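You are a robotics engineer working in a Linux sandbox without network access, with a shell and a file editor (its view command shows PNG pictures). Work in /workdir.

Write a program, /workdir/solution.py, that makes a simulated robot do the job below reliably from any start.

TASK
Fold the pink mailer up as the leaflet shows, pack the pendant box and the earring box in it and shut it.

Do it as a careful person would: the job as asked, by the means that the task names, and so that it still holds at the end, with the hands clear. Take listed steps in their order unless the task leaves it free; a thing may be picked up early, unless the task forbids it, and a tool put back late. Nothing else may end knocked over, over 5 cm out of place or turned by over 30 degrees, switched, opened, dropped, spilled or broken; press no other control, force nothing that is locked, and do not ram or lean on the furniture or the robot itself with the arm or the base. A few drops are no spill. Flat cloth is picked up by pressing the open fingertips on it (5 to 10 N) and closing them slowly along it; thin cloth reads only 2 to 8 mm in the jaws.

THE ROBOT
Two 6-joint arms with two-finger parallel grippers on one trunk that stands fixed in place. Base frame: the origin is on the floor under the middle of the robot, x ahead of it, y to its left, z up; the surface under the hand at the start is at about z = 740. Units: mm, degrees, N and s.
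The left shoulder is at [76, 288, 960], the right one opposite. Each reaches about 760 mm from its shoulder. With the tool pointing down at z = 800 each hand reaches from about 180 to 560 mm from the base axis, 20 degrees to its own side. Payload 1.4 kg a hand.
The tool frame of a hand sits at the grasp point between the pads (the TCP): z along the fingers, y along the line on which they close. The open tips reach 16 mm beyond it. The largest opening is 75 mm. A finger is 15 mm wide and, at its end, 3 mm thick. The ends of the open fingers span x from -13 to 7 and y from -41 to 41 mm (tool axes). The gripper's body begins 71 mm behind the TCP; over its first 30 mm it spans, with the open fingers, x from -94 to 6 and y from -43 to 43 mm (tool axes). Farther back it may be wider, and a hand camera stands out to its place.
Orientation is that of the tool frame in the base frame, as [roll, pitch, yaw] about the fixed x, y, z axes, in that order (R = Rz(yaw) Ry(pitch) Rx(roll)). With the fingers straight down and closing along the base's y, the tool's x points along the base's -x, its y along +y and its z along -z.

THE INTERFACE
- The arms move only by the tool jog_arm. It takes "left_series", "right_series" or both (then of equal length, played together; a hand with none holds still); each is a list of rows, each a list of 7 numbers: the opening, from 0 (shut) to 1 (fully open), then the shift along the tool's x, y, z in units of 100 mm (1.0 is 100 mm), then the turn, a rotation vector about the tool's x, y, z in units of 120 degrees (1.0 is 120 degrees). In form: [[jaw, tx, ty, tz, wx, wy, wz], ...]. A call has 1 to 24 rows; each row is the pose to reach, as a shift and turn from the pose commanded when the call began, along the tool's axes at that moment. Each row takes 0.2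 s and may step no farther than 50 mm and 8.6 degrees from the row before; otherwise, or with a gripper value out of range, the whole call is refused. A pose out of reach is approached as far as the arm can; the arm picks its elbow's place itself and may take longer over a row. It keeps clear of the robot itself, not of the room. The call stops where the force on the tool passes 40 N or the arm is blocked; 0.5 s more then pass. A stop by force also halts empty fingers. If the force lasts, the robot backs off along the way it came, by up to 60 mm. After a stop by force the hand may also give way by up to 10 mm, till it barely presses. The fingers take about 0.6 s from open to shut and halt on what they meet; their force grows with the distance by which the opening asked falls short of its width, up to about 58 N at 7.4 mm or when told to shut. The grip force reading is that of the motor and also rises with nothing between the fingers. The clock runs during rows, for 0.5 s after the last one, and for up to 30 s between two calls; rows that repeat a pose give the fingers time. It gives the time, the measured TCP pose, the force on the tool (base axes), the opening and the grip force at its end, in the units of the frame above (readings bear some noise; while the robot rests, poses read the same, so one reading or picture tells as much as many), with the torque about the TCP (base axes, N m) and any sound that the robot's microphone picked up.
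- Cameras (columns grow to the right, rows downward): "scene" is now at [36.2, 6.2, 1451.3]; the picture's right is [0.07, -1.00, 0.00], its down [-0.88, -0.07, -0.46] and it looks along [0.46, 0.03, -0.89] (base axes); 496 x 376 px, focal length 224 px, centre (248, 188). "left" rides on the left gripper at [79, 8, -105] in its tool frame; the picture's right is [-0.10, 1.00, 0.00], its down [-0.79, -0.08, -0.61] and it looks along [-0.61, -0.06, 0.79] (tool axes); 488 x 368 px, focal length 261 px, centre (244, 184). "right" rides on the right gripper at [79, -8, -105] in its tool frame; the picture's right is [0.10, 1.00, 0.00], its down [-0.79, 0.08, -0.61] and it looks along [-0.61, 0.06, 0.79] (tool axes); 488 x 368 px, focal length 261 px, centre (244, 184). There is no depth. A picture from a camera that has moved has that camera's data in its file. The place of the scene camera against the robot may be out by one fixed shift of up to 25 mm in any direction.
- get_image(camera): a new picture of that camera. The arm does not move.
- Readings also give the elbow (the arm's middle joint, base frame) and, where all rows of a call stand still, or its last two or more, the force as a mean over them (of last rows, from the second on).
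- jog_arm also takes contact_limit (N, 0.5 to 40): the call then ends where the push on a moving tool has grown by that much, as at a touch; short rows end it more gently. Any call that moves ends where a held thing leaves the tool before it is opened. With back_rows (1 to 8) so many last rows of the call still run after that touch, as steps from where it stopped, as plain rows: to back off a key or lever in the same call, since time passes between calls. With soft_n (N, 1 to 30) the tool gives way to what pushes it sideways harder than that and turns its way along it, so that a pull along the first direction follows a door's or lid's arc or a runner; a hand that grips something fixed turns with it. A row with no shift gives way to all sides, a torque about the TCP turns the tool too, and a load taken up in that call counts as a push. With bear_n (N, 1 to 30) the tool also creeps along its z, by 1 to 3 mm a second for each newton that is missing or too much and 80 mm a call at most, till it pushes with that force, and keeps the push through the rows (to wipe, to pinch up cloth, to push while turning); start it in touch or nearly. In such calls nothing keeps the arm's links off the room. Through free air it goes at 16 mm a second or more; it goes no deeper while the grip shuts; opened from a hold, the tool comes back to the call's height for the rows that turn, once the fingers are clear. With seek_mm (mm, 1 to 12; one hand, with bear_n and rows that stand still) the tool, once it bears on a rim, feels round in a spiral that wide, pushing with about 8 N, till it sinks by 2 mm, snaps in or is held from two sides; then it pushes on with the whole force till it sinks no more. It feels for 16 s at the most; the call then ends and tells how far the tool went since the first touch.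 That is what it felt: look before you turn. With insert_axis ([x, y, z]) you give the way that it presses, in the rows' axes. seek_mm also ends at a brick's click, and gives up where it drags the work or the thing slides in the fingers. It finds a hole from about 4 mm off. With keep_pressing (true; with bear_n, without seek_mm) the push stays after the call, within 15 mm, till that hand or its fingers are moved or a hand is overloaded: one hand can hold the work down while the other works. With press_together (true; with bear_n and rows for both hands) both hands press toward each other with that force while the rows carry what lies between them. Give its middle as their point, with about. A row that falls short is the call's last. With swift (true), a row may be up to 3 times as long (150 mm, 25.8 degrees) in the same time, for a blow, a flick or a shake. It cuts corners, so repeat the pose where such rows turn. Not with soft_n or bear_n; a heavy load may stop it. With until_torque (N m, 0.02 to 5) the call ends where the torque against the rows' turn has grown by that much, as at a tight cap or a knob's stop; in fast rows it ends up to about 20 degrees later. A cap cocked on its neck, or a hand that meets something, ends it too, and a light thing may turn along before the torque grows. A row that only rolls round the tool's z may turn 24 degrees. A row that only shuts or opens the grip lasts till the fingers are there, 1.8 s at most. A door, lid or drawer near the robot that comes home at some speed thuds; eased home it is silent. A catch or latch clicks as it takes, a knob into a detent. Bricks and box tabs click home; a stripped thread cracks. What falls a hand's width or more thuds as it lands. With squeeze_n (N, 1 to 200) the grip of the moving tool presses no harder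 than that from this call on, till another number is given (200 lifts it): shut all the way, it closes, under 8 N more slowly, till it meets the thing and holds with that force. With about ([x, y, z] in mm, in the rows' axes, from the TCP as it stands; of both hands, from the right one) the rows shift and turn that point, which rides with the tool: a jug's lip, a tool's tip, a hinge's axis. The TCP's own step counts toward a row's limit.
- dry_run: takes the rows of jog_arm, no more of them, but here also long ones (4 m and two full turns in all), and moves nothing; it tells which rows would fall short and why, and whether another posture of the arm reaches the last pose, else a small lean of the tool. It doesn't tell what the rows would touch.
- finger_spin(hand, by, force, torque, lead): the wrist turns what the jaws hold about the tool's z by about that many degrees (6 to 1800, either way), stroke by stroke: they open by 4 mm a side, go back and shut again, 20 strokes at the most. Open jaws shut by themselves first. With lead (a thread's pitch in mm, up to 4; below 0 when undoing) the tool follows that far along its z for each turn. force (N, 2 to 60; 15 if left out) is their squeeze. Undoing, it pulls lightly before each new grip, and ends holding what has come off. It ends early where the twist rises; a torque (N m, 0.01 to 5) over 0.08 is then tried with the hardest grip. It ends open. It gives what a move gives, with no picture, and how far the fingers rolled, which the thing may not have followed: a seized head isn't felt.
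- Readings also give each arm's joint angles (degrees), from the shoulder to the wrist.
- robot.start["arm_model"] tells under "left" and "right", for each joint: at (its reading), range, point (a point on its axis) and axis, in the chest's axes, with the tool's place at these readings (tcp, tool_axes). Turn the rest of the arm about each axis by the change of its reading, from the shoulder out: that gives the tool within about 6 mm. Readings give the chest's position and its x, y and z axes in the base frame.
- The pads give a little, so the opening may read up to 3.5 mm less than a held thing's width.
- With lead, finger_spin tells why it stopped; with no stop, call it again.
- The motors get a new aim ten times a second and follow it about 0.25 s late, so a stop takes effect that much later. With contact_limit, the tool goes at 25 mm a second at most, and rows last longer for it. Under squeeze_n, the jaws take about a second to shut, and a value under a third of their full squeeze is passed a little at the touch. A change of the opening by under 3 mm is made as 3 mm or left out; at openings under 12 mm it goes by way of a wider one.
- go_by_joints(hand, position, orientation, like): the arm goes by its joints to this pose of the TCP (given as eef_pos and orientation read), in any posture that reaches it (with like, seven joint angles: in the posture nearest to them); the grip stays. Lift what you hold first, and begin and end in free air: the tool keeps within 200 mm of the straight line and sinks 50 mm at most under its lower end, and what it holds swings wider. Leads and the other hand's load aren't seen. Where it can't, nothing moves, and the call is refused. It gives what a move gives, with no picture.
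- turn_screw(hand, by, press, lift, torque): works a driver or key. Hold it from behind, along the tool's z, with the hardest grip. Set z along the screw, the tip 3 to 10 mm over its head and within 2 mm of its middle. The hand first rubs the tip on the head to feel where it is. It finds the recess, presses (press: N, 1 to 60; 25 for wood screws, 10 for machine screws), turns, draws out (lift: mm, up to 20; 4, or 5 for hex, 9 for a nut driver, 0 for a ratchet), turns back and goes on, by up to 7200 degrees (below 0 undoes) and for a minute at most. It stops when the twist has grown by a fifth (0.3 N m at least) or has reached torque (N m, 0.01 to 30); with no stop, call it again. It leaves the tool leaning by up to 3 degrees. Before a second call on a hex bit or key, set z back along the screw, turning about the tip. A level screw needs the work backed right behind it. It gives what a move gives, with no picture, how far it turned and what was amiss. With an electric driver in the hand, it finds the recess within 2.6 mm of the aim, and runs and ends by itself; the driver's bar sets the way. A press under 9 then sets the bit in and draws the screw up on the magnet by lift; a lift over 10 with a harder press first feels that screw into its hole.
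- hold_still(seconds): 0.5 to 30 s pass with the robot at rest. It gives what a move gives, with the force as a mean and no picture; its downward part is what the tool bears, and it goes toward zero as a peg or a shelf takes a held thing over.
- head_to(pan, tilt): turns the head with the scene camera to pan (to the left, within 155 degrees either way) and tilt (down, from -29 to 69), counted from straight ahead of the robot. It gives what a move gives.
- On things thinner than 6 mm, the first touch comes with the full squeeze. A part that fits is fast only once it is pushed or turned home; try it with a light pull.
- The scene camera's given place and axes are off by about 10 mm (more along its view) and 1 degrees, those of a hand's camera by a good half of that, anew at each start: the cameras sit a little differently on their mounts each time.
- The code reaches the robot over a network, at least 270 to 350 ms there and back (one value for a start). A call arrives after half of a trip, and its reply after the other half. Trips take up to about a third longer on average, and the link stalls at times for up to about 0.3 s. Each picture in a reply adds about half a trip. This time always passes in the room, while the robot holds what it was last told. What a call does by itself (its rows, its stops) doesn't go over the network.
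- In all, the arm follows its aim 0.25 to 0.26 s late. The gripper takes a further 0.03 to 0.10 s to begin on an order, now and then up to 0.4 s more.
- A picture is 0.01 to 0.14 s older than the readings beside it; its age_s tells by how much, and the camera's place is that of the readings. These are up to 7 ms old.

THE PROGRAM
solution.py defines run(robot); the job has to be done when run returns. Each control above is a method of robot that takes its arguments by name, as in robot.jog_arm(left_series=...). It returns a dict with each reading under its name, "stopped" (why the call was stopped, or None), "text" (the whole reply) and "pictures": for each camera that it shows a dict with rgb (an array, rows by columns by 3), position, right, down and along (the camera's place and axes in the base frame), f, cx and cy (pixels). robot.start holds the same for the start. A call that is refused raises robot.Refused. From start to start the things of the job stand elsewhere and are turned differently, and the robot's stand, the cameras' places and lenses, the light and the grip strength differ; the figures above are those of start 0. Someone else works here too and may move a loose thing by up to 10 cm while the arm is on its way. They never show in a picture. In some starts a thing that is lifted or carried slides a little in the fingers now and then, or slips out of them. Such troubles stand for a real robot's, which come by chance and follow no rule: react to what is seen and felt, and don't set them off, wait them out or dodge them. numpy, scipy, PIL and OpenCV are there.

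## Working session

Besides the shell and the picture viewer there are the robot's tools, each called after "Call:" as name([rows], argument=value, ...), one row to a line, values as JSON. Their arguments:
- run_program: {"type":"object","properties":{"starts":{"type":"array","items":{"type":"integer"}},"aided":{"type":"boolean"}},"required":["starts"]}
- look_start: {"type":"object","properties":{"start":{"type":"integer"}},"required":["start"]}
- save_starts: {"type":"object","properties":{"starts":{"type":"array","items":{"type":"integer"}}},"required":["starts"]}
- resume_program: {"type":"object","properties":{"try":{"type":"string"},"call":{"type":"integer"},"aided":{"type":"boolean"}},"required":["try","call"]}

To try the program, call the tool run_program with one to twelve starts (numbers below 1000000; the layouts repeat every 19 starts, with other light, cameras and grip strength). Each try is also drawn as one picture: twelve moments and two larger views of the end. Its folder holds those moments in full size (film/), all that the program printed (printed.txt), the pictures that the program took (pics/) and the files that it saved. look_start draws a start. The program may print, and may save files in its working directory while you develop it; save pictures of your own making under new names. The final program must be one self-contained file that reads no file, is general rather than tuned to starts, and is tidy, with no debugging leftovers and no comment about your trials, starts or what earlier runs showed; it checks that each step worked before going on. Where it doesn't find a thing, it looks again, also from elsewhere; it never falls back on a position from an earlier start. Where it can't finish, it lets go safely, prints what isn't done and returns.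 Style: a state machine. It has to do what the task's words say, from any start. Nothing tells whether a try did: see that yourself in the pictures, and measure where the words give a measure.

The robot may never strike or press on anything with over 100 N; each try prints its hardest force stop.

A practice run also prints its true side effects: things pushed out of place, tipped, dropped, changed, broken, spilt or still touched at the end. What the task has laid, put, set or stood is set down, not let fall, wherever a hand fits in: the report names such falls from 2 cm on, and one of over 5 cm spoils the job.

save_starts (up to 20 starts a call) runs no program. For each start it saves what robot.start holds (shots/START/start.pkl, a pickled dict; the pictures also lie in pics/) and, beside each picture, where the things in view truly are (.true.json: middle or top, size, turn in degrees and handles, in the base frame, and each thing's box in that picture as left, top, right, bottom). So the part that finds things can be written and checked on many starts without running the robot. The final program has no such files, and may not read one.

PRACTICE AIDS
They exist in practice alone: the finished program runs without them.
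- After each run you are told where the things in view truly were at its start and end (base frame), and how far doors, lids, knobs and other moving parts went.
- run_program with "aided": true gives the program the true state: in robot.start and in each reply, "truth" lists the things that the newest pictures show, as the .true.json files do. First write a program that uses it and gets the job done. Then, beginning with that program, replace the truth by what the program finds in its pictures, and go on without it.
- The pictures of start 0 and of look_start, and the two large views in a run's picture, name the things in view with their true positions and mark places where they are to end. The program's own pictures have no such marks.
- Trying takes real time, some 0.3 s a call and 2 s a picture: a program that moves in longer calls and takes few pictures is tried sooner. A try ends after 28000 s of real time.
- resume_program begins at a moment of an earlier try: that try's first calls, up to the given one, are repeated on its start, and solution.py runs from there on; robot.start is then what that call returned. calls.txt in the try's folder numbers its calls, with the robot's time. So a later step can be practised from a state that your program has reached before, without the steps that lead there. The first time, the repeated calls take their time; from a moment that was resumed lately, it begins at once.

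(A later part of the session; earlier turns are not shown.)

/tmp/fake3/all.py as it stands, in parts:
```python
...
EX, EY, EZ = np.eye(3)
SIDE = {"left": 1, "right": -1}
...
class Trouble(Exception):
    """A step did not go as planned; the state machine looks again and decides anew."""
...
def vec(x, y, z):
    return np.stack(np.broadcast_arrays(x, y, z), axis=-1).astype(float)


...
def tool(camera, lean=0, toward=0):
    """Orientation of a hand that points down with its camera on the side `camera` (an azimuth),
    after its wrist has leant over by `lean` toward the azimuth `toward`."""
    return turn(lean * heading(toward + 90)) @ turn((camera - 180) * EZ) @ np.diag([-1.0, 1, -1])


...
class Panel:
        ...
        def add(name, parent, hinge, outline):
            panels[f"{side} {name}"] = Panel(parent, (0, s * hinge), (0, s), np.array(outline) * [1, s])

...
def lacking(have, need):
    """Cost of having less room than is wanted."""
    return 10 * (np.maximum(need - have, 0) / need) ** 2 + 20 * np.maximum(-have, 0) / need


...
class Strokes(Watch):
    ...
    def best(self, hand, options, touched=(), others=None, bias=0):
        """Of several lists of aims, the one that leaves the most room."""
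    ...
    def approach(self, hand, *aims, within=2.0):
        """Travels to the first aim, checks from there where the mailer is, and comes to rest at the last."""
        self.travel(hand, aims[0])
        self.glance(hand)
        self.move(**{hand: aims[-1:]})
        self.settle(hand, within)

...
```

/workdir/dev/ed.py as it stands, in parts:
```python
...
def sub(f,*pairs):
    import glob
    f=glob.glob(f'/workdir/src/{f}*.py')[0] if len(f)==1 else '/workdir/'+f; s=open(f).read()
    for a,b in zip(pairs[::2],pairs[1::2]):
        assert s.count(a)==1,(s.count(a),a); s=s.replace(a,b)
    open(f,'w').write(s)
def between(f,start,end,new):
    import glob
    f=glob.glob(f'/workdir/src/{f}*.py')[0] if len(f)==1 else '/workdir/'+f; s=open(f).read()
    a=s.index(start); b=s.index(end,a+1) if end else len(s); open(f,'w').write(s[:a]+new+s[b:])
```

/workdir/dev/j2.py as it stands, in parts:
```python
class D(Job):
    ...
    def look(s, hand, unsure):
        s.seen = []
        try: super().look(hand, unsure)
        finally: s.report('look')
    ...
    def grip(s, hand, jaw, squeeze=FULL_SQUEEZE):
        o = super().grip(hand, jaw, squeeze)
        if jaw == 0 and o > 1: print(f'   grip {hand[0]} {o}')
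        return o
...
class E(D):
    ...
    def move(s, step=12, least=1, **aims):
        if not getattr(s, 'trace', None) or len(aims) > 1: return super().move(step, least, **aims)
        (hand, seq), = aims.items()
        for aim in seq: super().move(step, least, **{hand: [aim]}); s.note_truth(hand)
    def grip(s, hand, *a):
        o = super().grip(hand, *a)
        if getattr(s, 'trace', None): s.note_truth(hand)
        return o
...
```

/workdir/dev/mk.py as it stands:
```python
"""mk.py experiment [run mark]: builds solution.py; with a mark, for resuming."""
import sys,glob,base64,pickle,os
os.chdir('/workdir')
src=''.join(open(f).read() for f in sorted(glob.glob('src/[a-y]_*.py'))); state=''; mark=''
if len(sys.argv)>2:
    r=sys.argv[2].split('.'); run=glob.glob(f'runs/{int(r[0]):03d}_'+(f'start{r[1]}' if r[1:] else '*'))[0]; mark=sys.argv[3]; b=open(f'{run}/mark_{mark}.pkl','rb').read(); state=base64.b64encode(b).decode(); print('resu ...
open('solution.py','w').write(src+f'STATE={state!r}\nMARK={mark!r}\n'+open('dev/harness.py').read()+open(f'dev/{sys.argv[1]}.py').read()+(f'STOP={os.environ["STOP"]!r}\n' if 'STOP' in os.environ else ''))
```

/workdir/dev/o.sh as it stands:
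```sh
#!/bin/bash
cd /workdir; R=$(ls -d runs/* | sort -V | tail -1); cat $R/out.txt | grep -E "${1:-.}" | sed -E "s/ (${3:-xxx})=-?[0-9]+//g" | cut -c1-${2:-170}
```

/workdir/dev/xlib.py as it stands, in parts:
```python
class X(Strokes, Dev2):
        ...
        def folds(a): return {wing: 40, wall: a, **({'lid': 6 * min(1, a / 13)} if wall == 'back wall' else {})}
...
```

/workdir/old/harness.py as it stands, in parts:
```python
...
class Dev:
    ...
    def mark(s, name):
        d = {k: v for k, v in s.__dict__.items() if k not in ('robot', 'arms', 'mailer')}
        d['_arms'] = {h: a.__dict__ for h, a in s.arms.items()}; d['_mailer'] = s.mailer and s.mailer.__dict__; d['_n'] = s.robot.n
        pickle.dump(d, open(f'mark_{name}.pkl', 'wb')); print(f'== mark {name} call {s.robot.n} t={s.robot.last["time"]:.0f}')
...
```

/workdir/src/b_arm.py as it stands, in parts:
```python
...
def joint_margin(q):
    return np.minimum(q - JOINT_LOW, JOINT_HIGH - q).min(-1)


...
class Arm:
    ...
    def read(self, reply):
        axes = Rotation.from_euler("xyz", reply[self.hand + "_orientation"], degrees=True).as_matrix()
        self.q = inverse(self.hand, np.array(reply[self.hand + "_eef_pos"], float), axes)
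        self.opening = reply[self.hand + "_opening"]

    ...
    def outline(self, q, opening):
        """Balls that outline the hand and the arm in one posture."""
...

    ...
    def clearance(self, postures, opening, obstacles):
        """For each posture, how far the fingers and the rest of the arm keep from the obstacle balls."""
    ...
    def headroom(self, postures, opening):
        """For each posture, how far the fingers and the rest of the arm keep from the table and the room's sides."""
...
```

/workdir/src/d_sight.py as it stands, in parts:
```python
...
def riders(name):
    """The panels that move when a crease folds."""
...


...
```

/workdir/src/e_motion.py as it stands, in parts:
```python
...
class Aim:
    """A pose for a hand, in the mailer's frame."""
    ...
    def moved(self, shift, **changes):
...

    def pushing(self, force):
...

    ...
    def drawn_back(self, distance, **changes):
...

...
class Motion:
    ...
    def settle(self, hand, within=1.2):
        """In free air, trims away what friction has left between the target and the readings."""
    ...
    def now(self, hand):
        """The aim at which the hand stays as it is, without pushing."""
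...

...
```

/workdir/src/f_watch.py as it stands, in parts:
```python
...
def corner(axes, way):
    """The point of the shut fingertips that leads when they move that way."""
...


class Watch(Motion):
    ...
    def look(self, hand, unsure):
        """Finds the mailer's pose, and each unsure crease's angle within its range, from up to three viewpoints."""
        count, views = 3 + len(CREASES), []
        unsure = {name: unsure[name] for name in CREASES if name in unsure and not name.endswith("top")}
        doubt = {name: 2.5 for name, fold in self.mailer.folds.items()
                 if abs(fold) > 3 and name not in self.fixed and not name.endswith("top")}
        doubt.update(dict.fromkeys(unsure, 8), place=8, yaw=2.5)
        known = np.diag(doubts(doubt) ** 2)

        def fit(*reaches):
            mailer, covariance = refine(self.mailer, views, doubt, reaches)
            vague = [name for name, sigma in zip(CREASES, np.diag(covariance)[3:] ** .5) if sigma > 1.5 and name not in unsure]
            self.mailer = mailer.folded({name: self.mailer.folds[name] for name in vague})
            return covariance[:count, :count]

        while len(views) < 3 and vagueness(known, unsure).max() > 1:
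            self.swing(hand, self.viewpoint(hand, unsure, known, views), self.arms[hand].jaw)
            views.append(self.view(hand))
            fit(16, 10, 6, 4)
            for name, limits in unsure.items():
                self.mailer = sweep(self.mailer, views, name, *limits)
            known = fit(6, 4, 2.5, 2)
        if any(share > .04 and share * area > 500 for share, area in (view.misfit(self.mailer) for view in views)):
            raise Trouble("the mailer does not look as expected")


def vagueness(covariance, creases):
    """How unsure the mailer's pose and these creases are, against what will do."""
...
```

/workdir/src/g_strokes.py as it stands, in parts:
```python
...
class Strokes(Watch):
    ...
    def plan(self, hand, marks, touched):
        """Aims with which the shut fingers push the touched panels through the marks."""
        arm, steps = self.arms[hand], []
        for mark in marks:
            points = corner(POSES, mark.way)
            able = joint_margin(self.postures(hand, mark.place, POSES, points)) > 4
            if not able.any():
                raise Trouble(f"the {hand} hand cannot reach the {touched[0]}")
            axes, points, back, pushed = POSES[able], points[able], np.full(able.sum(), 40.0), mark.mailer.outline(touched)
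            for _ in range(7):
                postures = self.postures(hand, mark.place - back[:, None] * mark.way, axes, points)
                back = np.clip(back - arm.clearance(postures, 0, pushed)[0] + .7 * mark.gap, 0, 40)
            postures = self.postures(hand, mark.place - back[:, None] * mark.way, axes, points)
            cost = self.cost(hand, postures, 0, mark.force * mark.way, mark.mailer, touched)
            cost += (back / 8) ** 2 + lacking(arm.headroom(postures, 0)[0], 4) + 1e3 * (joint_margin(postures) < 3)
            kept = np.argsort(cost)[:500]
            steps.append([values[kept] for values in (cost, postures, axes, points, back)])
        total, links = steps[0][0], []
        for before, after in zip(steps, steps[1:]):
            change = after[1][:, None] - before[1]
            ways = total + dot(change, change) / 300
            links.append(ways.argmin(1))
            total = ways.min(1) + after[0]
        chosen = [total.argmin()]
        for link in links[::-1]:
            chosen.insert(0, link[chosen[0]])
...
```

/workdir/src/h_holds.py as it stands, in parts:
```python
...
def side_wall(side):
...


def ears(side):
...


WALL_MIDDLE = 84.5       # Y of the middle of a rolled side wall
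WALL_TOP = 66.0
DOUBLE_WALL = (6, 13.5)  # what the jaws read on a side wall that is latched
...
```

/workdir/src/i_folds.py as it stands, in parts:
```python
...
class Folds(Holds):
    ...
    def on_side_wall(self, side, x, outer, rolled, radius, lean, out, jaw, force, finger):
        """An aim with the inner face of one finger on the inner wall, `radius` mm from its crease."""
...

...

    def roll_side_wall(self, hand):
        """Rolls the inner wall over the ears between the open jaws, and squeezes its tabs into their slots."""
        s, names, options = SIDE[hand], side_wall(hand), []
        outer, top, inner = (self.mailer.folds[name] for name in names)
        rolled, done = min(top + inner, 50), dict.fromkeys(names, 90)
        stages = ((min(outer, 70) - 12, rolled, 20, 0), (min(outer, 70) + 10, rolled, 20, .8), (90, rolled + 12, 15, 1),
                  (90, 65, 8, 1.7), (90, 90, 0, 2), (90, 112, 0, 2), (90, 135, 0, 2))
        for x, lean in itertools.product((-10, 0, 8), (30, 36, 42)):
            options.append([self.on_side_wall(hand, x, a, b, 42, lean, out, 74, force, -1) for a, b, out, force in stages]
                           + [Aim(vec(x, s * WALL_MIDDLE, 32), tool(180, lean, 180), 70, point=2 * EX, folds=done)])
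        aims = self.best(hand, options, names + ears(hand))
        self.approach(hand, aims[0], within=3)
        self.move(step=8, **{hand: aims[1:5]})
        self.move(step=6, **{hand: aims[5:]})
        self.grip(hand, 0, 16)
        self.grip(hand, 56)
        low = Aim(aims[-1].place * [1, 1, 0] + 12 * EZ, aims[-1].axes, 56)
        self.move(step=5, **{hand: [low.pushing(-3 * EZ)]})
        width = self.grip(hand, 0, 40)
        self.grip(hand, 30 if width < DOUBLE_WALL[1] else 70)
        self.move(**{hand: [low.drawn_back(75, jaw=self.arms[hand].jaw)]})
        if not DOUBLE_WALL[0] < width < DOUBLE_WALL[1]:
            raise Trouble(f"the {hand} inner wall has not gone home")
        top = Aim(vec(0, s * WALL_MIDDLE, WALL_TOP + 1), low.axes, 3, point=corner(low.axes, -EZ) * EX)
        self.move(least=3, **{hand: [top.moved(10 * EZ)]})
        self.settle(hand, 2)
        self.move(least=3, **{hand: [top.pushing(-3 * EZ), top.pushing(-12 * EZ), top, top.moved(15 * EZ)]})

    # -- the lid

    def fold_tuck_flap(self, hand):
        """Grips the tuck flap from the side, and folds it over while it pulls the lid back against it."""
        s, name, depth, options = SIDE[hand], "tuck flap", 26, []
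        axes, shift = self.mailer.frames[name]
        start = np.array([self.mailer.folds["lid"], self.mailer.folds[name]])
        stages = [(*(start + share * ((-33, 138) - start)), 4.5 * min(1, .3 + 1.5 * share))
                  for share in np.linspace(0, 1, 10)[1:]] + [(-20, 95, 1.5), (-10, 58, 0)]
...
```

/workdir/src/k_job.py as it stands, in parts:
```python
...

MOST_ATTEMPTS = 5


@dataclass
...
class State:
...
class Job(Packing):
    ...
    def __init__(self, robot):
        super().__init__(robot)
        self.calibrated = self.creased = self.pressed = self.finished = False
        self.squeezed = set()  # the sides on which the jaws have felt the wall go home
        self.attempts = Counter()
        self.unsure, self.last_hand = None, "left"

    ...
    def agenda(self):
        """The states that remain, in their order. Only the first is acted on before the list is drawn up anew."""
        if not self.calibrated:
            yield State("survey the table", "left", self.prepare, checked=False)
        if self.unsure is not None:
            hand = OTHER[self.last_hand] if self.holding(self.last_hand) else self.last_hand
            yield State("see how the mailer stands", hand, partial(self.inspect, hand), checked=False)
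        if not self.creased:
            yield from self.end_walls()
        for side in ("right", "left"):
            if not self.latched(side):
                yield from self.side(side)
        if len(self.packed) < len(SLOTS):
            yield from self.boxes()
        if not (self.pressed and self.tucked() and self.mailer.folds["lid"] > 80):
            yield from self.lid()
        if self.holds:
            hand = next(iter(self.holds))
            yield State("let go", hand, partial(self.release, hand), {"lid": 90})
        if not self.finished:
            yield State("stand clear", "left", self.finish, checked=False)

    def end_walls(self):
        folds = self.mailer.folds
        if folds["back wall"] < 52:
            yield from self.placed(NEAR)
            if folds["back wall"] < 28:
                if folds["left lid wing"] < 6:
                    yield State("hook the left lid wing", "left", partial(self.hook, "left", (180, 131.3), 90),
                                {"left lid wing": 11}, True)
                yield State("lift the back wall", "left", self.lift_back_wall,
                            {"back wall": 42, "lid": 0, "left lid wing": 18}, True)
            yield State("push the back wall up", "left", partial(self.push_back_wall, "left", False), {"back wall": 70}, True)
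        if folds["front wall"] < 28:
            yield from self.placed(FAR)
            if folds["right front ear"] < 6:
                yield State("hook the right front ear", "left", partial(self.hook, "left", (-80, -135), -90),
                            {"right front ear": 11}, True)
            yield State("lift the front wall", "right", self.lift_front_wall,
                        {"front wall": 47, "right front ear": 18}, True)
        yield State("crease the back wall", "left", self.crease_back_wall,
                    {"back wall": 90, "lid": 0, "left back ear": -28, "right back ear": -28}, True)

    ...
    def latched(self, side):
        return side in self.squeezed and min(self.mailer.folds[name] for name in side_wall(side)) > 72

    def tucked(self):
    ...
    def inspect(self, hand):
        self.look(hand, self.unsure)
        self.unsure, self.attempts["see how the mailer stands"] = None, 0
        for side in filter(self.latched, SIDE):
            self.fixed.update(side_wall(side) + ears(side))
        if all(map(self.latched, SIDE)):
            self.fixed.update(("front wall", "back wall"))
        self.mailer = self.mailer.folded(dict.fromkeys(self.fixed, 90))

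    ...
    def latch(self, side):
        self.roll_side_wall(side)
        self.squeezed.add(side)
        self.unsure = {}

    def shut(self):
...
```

```bash
cd /workdir; cat > /tmp/e.py <<'E'
exec(open('dev/ed.py').read())
sub('g', '''            cost += (back / 8) ** 2 + lacking(arm.headroom(postures, 0)[0], 4) + 1e3 * (joint_margin(postures) < 3)
''', '''            cost += (back / 8) ** 2 + lacking(arm.headroom(postures, 0)[0], 4) + 1e3 * (joint_margin(postures) < 3)
            card, way = mark.mailer.outline(riders(touched[0]))[::2], np.r_[self.mailer.axes @ mark.way, 0]
            cost += 2 * lacking(arm.clearance(postures, 0, np.r_[card + 30 * way, card + 60 * way])[1], 12)
''', '''        """Aims with which the shut fingers push the touched panels through the marks."""''',
 '''        """Aims with which the shut fingers push the touched panels through the marks, the hand never ahead of them."""''')
between('i', '    def roll_side_wall(self, hand):', '    # -- the lid', '''    def roll_side_wall(self, hand, from_above):
        """Rolls the inner wall over the ears between the open jaws, unless it lies there, and squeezes it in."""
        s, names, options = SIDE[hand], side_wall(hand), []
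        outer, top, inner = (self.mailer.folds[name] for name in names)
        rolled, done = min(top + inner, 50), dict.fromkeys(names, 90)
        stages = ((min(outer, 70) - 12, rolled, 20, 0), (min(outer, 70) + 10, rolled, 20, .8), (90, rolled + 12, 15, 1),
                  (90, 65, 8, 1.7), (90, 90, 0, 2), (90, 112, 0, 2), (90, 135, 0, 2))
        for x, lean in itertools.product((-10, 0, 8), (30, 36, 42)):
            astride = Aim(vec(x, s * WALL_MIDDLE, 32), tool(180, lean, 180), 70, point=2 * EX, folds=done)
            rolling = [self.on_side_wall(hand, x, a, b, 42, lean, out, 74, force, -1) for a, b, out, force in stages]
            options.append(([astride.drawn_back(65)] if from_above else rolling)
                           + [astride, replace(astride, place=vec(x, s * WALL_MIDDLE, 12), jaw=56, point=0 * EX)])
        *aims, low = self.best(hand, options, names + ears(hand))
        self.approach(hand, aims[0], within=3)
        self.move(step=7, **{hand: aims[1:]})
        self.grip(hand, 0, 16)
        self.grip(hand, 56)
        self.move(step=5, **{hand: [low.pushing(-3 * EZ)]})
        width = self.grip(hand, 0, 40)
        self.move(least=2, **{hand: [replace(low, jaw=0)]})
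        self.grip(hand, 30 if width < DOUBLE_WALL[1] else 70)
        self.move(**{hand: [low.drawn_back(75, jaw=self.arms[hand].jaw)]})
        if not DOUBLE_WALL[0] < width < DOUBLE_WALL[1]:
            raise Trouble(f"the {hand} inner wall has not gone in")

    def press_side_wall(self, hand, x, force):
        """Presses on top of a rolled side wall, which drives its tabs into their slots."""
        axes = self.now(hand).axes
        top = Aim(vec(x, SIDE[hand] * WALL_MIDDLE, WALL_TOP + 1), axes, 3, point=corner(axes, -EZ) * EX)
        self.move(least=3, **{hand: [top.moved(14 * EZ)]})
        self.settle(hand, 1.5)
        self.move(least=3, **{hand: [top.pushing(-3 * EZ), top.pushing(-force * EZ), top, top.moved(15 * EZ)]})

''')
sub('k', '''        self.squeezed = set()  # the sides on which the jaws have felt the wall go home
''', '''        self.tabs = dict.fromkeys(SIDE, 0)  # how many tabs of each side wall have clicked into their slots
''', '''        return side in self.squeezed and min(self.mailer.folds[name] for name in side_wall(side)) > 72
''', '''        return self.tabs[side] >= 2 and self.rolled(side)

    def rolled(self, side):
        outer, top, inner = (self.mailer.folds[name] for name in side_wall(side))
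        return outer > 72 and top + inner > 144
''', '''        self.roll_side_wall(side)
        self.squeezed.add(side)
        self.unsure = {}
''', '''        before = self.clicks - self.tabs[side] * self.rolled(side)
        try:
            self.roll_side_wall(side, self.rolled(side))
            for x, force in ((0, 12), (-12, 16), (12, 16)):
                self.press_side_wall(side, x, force)
                if self.clicks - before >= 2:
                    self.unsure = {}
                    return
        finally:
            self.tabs[side] = self.clicks - before
        raise Trouble(f"the tabs of the {side} wall have not clicked")
''', '''False), {"back wall": 70}, True)''', '''False),
                        {"back wall": 70, "lid": 0}, True)''',
'''        self.look(hand, self.unsure)
        self.unsure, self.attempts["see how the mailer stands"] = None, 0
''', '''        """Looks at the creases that are unsure. After a look that made no sense, all loose ones are, more each time."""
        slack, unsure = 25 * (self.attempts[LOOK] - 1), dict(self.unsure)
        for name, fold in self.mailer.folds.items():
            if slack and name not in self.fixed:
                low, high = unsure.get(name, (fold, fold))
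                unsure[name] = max(min(low, fold - slack), -45), min(max(high, fold + slack), 140)
        self.look(hand, unsure)
        self.unsure, self.attempts[LOOK] = None, 0
''', '''State("see how the mailer stands", hand, partial(self.inspect, hand), checked=False)''', '''State(LOOK, hand, partial(self.inspect, hand), alone=self.attempts[LOOK] > 1, checked=False)''',
'''MOST_ATTEMPTS = 5
''', '''MOST_ATTEMPTS = 5
LOOK = "see how the mailer stands"
''')
sub('f', '''        while len(views) < 3 and vagueness(known, unsure).max() > 1:''', '''        while len(views) < 2 * bool(unsure) or len(views) < 3 and vagueness(known, unsure).max() > 1:''',
'''                 if abs(fold) > 3 and name not in self.fixed and not name.endswith("top")}''', '''                 if (abs(fold) > 3 or name == "lid") and name not in self.fixed and not name.endswith("top")}''')
E
python3 /tmp/e.py; cat dev/ed.py | head -20; grep -n "squeezed" dev/*.py src/*; python3 dev/mk.py j1; sed -n 1,80p dev/harness.py | cut -c1-220
```

```text
"""helper for edits"""
def sub(f,*pairs):
    import glob
    f=glob.glob(f'/workdir/src/{f}*.py')[0] if len(f)==1 else '/workdir/'+f; s=open(f).read()
    for a,b in zip(pairs[::2],pairs[1::2]):
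        assert s.count(a)==1,(s.count(a),a); s=s.replace(a,b)
    open(f,'w').write(s)
def between(f,start,end,new):
    import glob
    f=glob.glob(f'/workdir/src/{f}*.py')[0] if len(f)==1 else '/workdir/'+f; s=open(f).read()
    a=s.index(start); b=s.index(end,a+1) if end else len(s); open(f,'w').write(s[:a]+new+s[b:])
import pickle, base64, builtins, time, traceback
np.set_printoptions(precision=1, suppress=True, linewidth=200)
_out = None
def print(*a):
    global _out
    _out = _out or open('out.txt', 'w')
    _out.write(' '.join(' '.join(str(x) for x in a).replace('[ ', '[').split()) + '\n'); _out.flush()
def short(n): return ''.join(w[0] for w in n.replace('lid wing', 'wing').replace('lid','Lid').split())
class Proxy:
    def __init__(s, robot, calls): s.r, s.n, s.start, s.Refused, s.last, s.log, s.job, s.truth = robot, calls, robot.start, robot.Refused, robot.start, [], None, {}
    def __getattr__(s, name):
        def call(**k):
            r = getattr(s.r, name)(**k); s.n += 1
            if name == 'get_image':
                s.truth.update({t['name']: dict(t, n=s.n) for t in r.get('truth') or []}); p = dict(r['pictures'][k['camera']]); p['rgb'] = cv2.imencode('.png', p['rgb'])[1]
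                s.log.append((s.n, k['camera'], p, {h: (a.q, a.opening, a.errors) for h, a in s.job.arms.items()}, r.get('truth'), s.job.mailer and (s.job.mailer.x, s.job.mailer.y, s.job.mailer.yaw, dict(s.job.mailer.fol
            elif name != 'dry_run':
                s.last = r
                for l in r['text'].split('\n'):
                    if re.search('sound|click|thud|crack', l): print('   SOUND', s.n, l[:120], {k: v for k, v in r.items() if 'sound' in k})
                if r['stopped'] or 'short' in r['text']: 
                    print('  TEXT', s.n, (r['stopped'] or '')[:70], [l[:150] for l in r['text'].split('\n') if 'short' in l])
                    if 'left the tool' not in r['text']:
                        for h in SIDE:
                            if h + '_series' in k: print('   ', h, 'q', np.round(r[h + '_joint angles']), 'from', s.job.arms[h].q.round(), 'to', s.job.arms[h].command.round(), 'at', r[h + '_eef_pos'], 'F', r[h + '_ft_for
            return r
        return call
def true_mailer(truth, old):
    T = {t['name'].replace('pink mailer ', ''): t for t in truth}
    m = (old or Mailer(400, 100, 0)).folded({k: t['now'] for k, t in T.items() if 'now' in t})
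    A, Bw = [], []
    MID = {'front wall': (-85.4, 0), 'back wall': (85.6, 0), 'lid': (169.6, 0), 'tuck flap': (251.5, 0)}
    for h, s in SIDE.items(): MID.update({h + ' front ear': (-84.1, s * 108.7), h + ' back ear': (84.1, s * 108.7), h + ' outer wall': (0, s * 119.8), h + ' wall top': (0, s * 154.7), h + ' inner wall': (0, s * 189.1)})
    for k, t in T.items():
        if k == 'pink mailer': A += [np.zeros(3)]; Bw += [t['centre']]
        elif k in MID and all(n in T or n == 'base' for n in (PANELS[k].parent, PANELS[PANELS[k].parent].parent or 'base')): A += [m.place(k, (*MID[k], 1.5))]; Bw += [t['centre']]
    if len(A) < 3: return m, T
    A, Bw = np.array(A)[:, :2], np.array(Bw)[:, :2]; a, b = A - A.mean(0), Bw - Bw.mean(0)
    yaw = atan2((a[:, 0] * b[:, 1] - a[:, 1] * b[:, 0]).sum(), (a * b).sum()); c = Bw.mean(0) - turn(yaw * EZ)[:2, :2] @ A.mean(0)
    return replace(m, x=c[0], y=c[1], yaw=yaw), T
def brief(m): return f'{m.x:.1f} {m.y:.1f} {m.yaw:.1f} ' + ' '.join(f'{short(k)}={v:.0f}' for k, v in m.folds.items() if abs(v) > 1.5)
def save_mark(s, name):
    d = {k: v for k, v in s.__dict__.items() if k not in ('robot', 'arms', 'mailer', 'blocks', 'seen', 'holds', 'cargo')}
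    d['_holds'] = {h: v.__dict__ for h, v in getattr(s, 'holds', {}).items()}; c = getattr(s, 'cargo', None); d['_cargo'] = c and (*c[:3], c[3].__dict__)
    d['_arms'] = {h: a.__dict__ for h, a in s.arms.items()}; d['_mailer'] = s.mailer and (s.mailer.x, s.mailer.y, s.mailer.yaw, s.mailer.folds); d['_n'] = s.robot.n
    d['_blocks'] = {k: b.__dict__ for k, b in s.blocks.items()}; d['_truth'] = s.robot.truth; d['_start'] = {h: {k: (v if k != 'rgb' else np.zeros((368, 488, 0))) for k, v in s.robot.start['pictures'][h].items()} for h i
    pickle.dump(d, open(f'mark_{name}.pkl', 'wb'))
def restore(cls, p, d):
    job = cls(p); p.n = d.pop('_n'); p.truth = d.pop('_truth'); p.start = dict(p.start, pictures=d.pop('_start'))
    for h, v in d.pop('_arms').items(): job.arms[h].__dict__.update(v)
    m = d.pop('_mailer'); job.mailer = m and Mailer(*m); job.blocks = {k: Block(**b) for k, b in d.pop('_blocks').items()}; job.holds = {h: Hold(**v) for h, v in d.pop('_holds', {}).items()}; c = d.pop('_cargo', None); j
    return job
def launch(robot, cls, body):
    d = pickle.loads(base64.b64decode(STATE)) if STATE else None
    if d and 'pictures' not in robot.start or d and not all(h in robot.start['pictures'] for h in SIDE): robot.start['pictures'] = d['_start']
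    p = Proxy(robot, 0); job = restore(cls, p, d) if d else cls(p); p.job = job; t = time.process_time(); w = time.time()
    try: body(job)
    except Exception:
        print(traceback.format_exc()[-700:] if 'SystemError' not in traceback.format_exc() else 'STOPPED')
    finally: print(f'END cpu {time.process_time() - t:.0f} wall {time.time() - w:.0f} calls {p.n}'); pickle.dump(p.log, open('log.pkl', 'wb'))
```

```bash
cd /workdir; python3 - <<'E'
exec(open('dev/ed.py').read())
sub('dev/harness.py', "    return job\ndef launch", "    if hasattr(job, 'squeezed'): job.tabs = {h: 2 * (h in job.squeezed) for h in SIDE}; del job.squeezed\n    return job\ndef launch")
E
STOP="hold the|move the" python3 dev/mk.py j1 84.13 21
```

```text
resume 084_start13 call 365
```

Call:
resume_program(try="084_start13", call=365, aided=true)

```text
start 13: the program ran to its end; ended at 1031 s after 16 calls; force stops 0; side effects: mailer is still touched; mailer front is still touched; picture: runs/093_start13/film.png
truly, at the start (base frame, mm): pink mailer middle [338.0, 166.0, 741.0], turned -113.0 degrees; pendant box middle [403.0, -161.0, 757.0], turned 126.0 degrees; pink mailer inside top [342.0, 164.0, 743.0], turned -113.0 degrees; earring box middle [487.0, -99.0, 757.0], turned 126.0 degrees; pink mailer front wall middle [260.0, 200.0, 741.0], turned to 0.0 degrees (shut 90.0, open 0.0); pink mailer left outer wall middle [386.0, 276.0, 741.0], turned to -0.0 degrees (shut 90.0, open 0.0); pink mailer left front ear middle [304.0, 299.0, 741.0], turned to -0.0 degrees (shut 90.0, open 0.0); pink mailer back wall middle [417.0, 132.0, 741.0], turned to -0.0 degrees (shut 90.0, open 0.0); pink mailer left wall top middle [400.0, 308.0, 741.0], turned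 to 0.0 degrees (shut 90.0, open 0.0); pink mailer left back ear middle [459.0, 232.0, 741.0], turned to 0.0 degrees (shut 90.0, open 0.0); pink mailer right front ear middle [218.0, 100.0, 741.0], turned to -0.0 degrees (shut 90.0, open 0.0); pink mailer right outer wall middle [291.0, 56.0, 741.0], turned to -0.0 degrees (shut 90.0, open 0.0); pink mailer left inner wall middle [414.0, 339.0, 741.0], turned to 0.0 degrees (shut 90.0, open 0.0); pink mailer right back ear middle [372.0, 33.0, 741.0], turned to 0.0 degrees (shut 90.0, open 0.0); pink mailer right wall top middle [277.0, 24.0, 741.0], turned to 0.0 degrees (shut 90.0, open 0.0); pink mailer lid middle [494.0, 98.0, 741.0], turned to -0.0 degrees (shut 90.0, open 0.0)
truly, at the end (base frame, mm): pink mailer middle [379.0, 199.0, 742.0], turned -89.0 degrees; pendant box middle [403.0, -161.0, 757.0], turned 126.0 degrees; pink mailer inside top [383.0, 199.0, 743.0], turned -89.0 degrees; earring box middle [487.0, -99.0, 757.0], turned 126.0 degrees; pink mailer front wall middle [324.0, 198.0, 773.0], turned to 87.3 degrees (shut 90.0, open 0.0); pink mailer left front ear middle [321.0, 307.0, 772.0], turned to 0.0 degrees (shut 90.0, open 0.0); pink mailer left outer wall middle [377.0, 319.0, 742.0], turned to 0.2 degrees (shut 90.0, open 0.0); pink mailer back wall middle [434.0, 200.0, 773.0], turned to 87.9 degrees (shut 90.0, open 0.0); pink mailer right wall top middle [381.0, 114.0, 805.0], turned to 80.4 degrees (shut 90.0, open 0.0); pink mailer left back ear middle [439.0, 308.0, 771.0], turned to -16.7 degrees (shut 90.0, open 0.0); pink mailer right lid wing middle [455.0, 100.0, 854.0], turned to 1.0 degrees (shut 90.0, open 0.0); pink mailer right front ear middle [349.0, 113.0, 773.0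], turned to 89.5 degrees (shut 90.0, open 0.0); pink mailer lid middle [453.0, 201.0, 854.0], turned to -17.3 degrees (shut 90.0, open 0.0); pink mailer right inner wall middle [381.0, 118.0, 775.0], turned to 98.9 degrees (shut 90.0, open 0.0); pink mailer left inner wall middle [375.0, 388.0, 742.0], turned to -0.0 degrees (shut 90.0, open 0.0); pink mailer tuck flap middle [480.0, 201.0, 930.0], turned to -0.9 degrees (shut 90.0, open 0.0)
truly, parts that move: pink mailer front wall turns from 90 (shut) to 0 (open) degrees: 0 at the start, 0 to 87.3 on the way, 87.3 at the end; pink mailer left outer wall turns from 90 (shut) to 0 (open) degrees: -0 at the start, -0 to 0.2 on the way, 0.2 at the end; pink mailer left front ear turns from 90 (shut) to 0 (open) degrees: -0 at the start, -0 to -0 on the way, 0 at the end; pink mailer back wall turns from 90 (shut) to 0 (open) degrees: -0 at the start, -0 to 87.9 on the way, 87.9 at the end; pink mailer left wall top turns from 90 (shut) to 0 (open) degrees: 0 at the start, 0 to 0.1 on the way, 0.1 at the end; pink mailer left back ear turns from 90 (shut) to 0 (open) degrees: 0 at the start, -16.7 to 0 on the way, -16.7 at the end; pink mailer right front ear turns from 90 (shut) to 0 (open) degrees: -0 at the start, -0 to 90 on the way, 89.5 at the end; pink mailer right outer wall turns from 90 (shut) to 0 (open) degrees: -0 at the start, -0 to 90.4 on the way, 89.6 at the end
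```

```bash
cd /workdir; dev/o.sh . 200 | tail -42
```

```text
21 roll the right wall [call 365 t 992 cpu 0]
plan r cost [0 0 0 2 5 6 5 5 7] lean 30 to 180 cam -180
grip r 15.9
grip r 8.4
SOUND 379 heard: click, click {}
look 0.000/52 at [381. 187. 0.] off [0.7 -3.3 0.9] fw=89 bw=88 L=-19 lbe=-20(-17) lw=22 rfe=86(90) rbe=89 row=87 rwt=90(80) riw=90(99)
22 hold the right wall [call 381 t 1030 cpu 1]
STOPPED
END cpu 1 wall 24 calls 381
```

```bash
cd /workdir; python3 dev/mk.py j1
```

```text
(no output)
```

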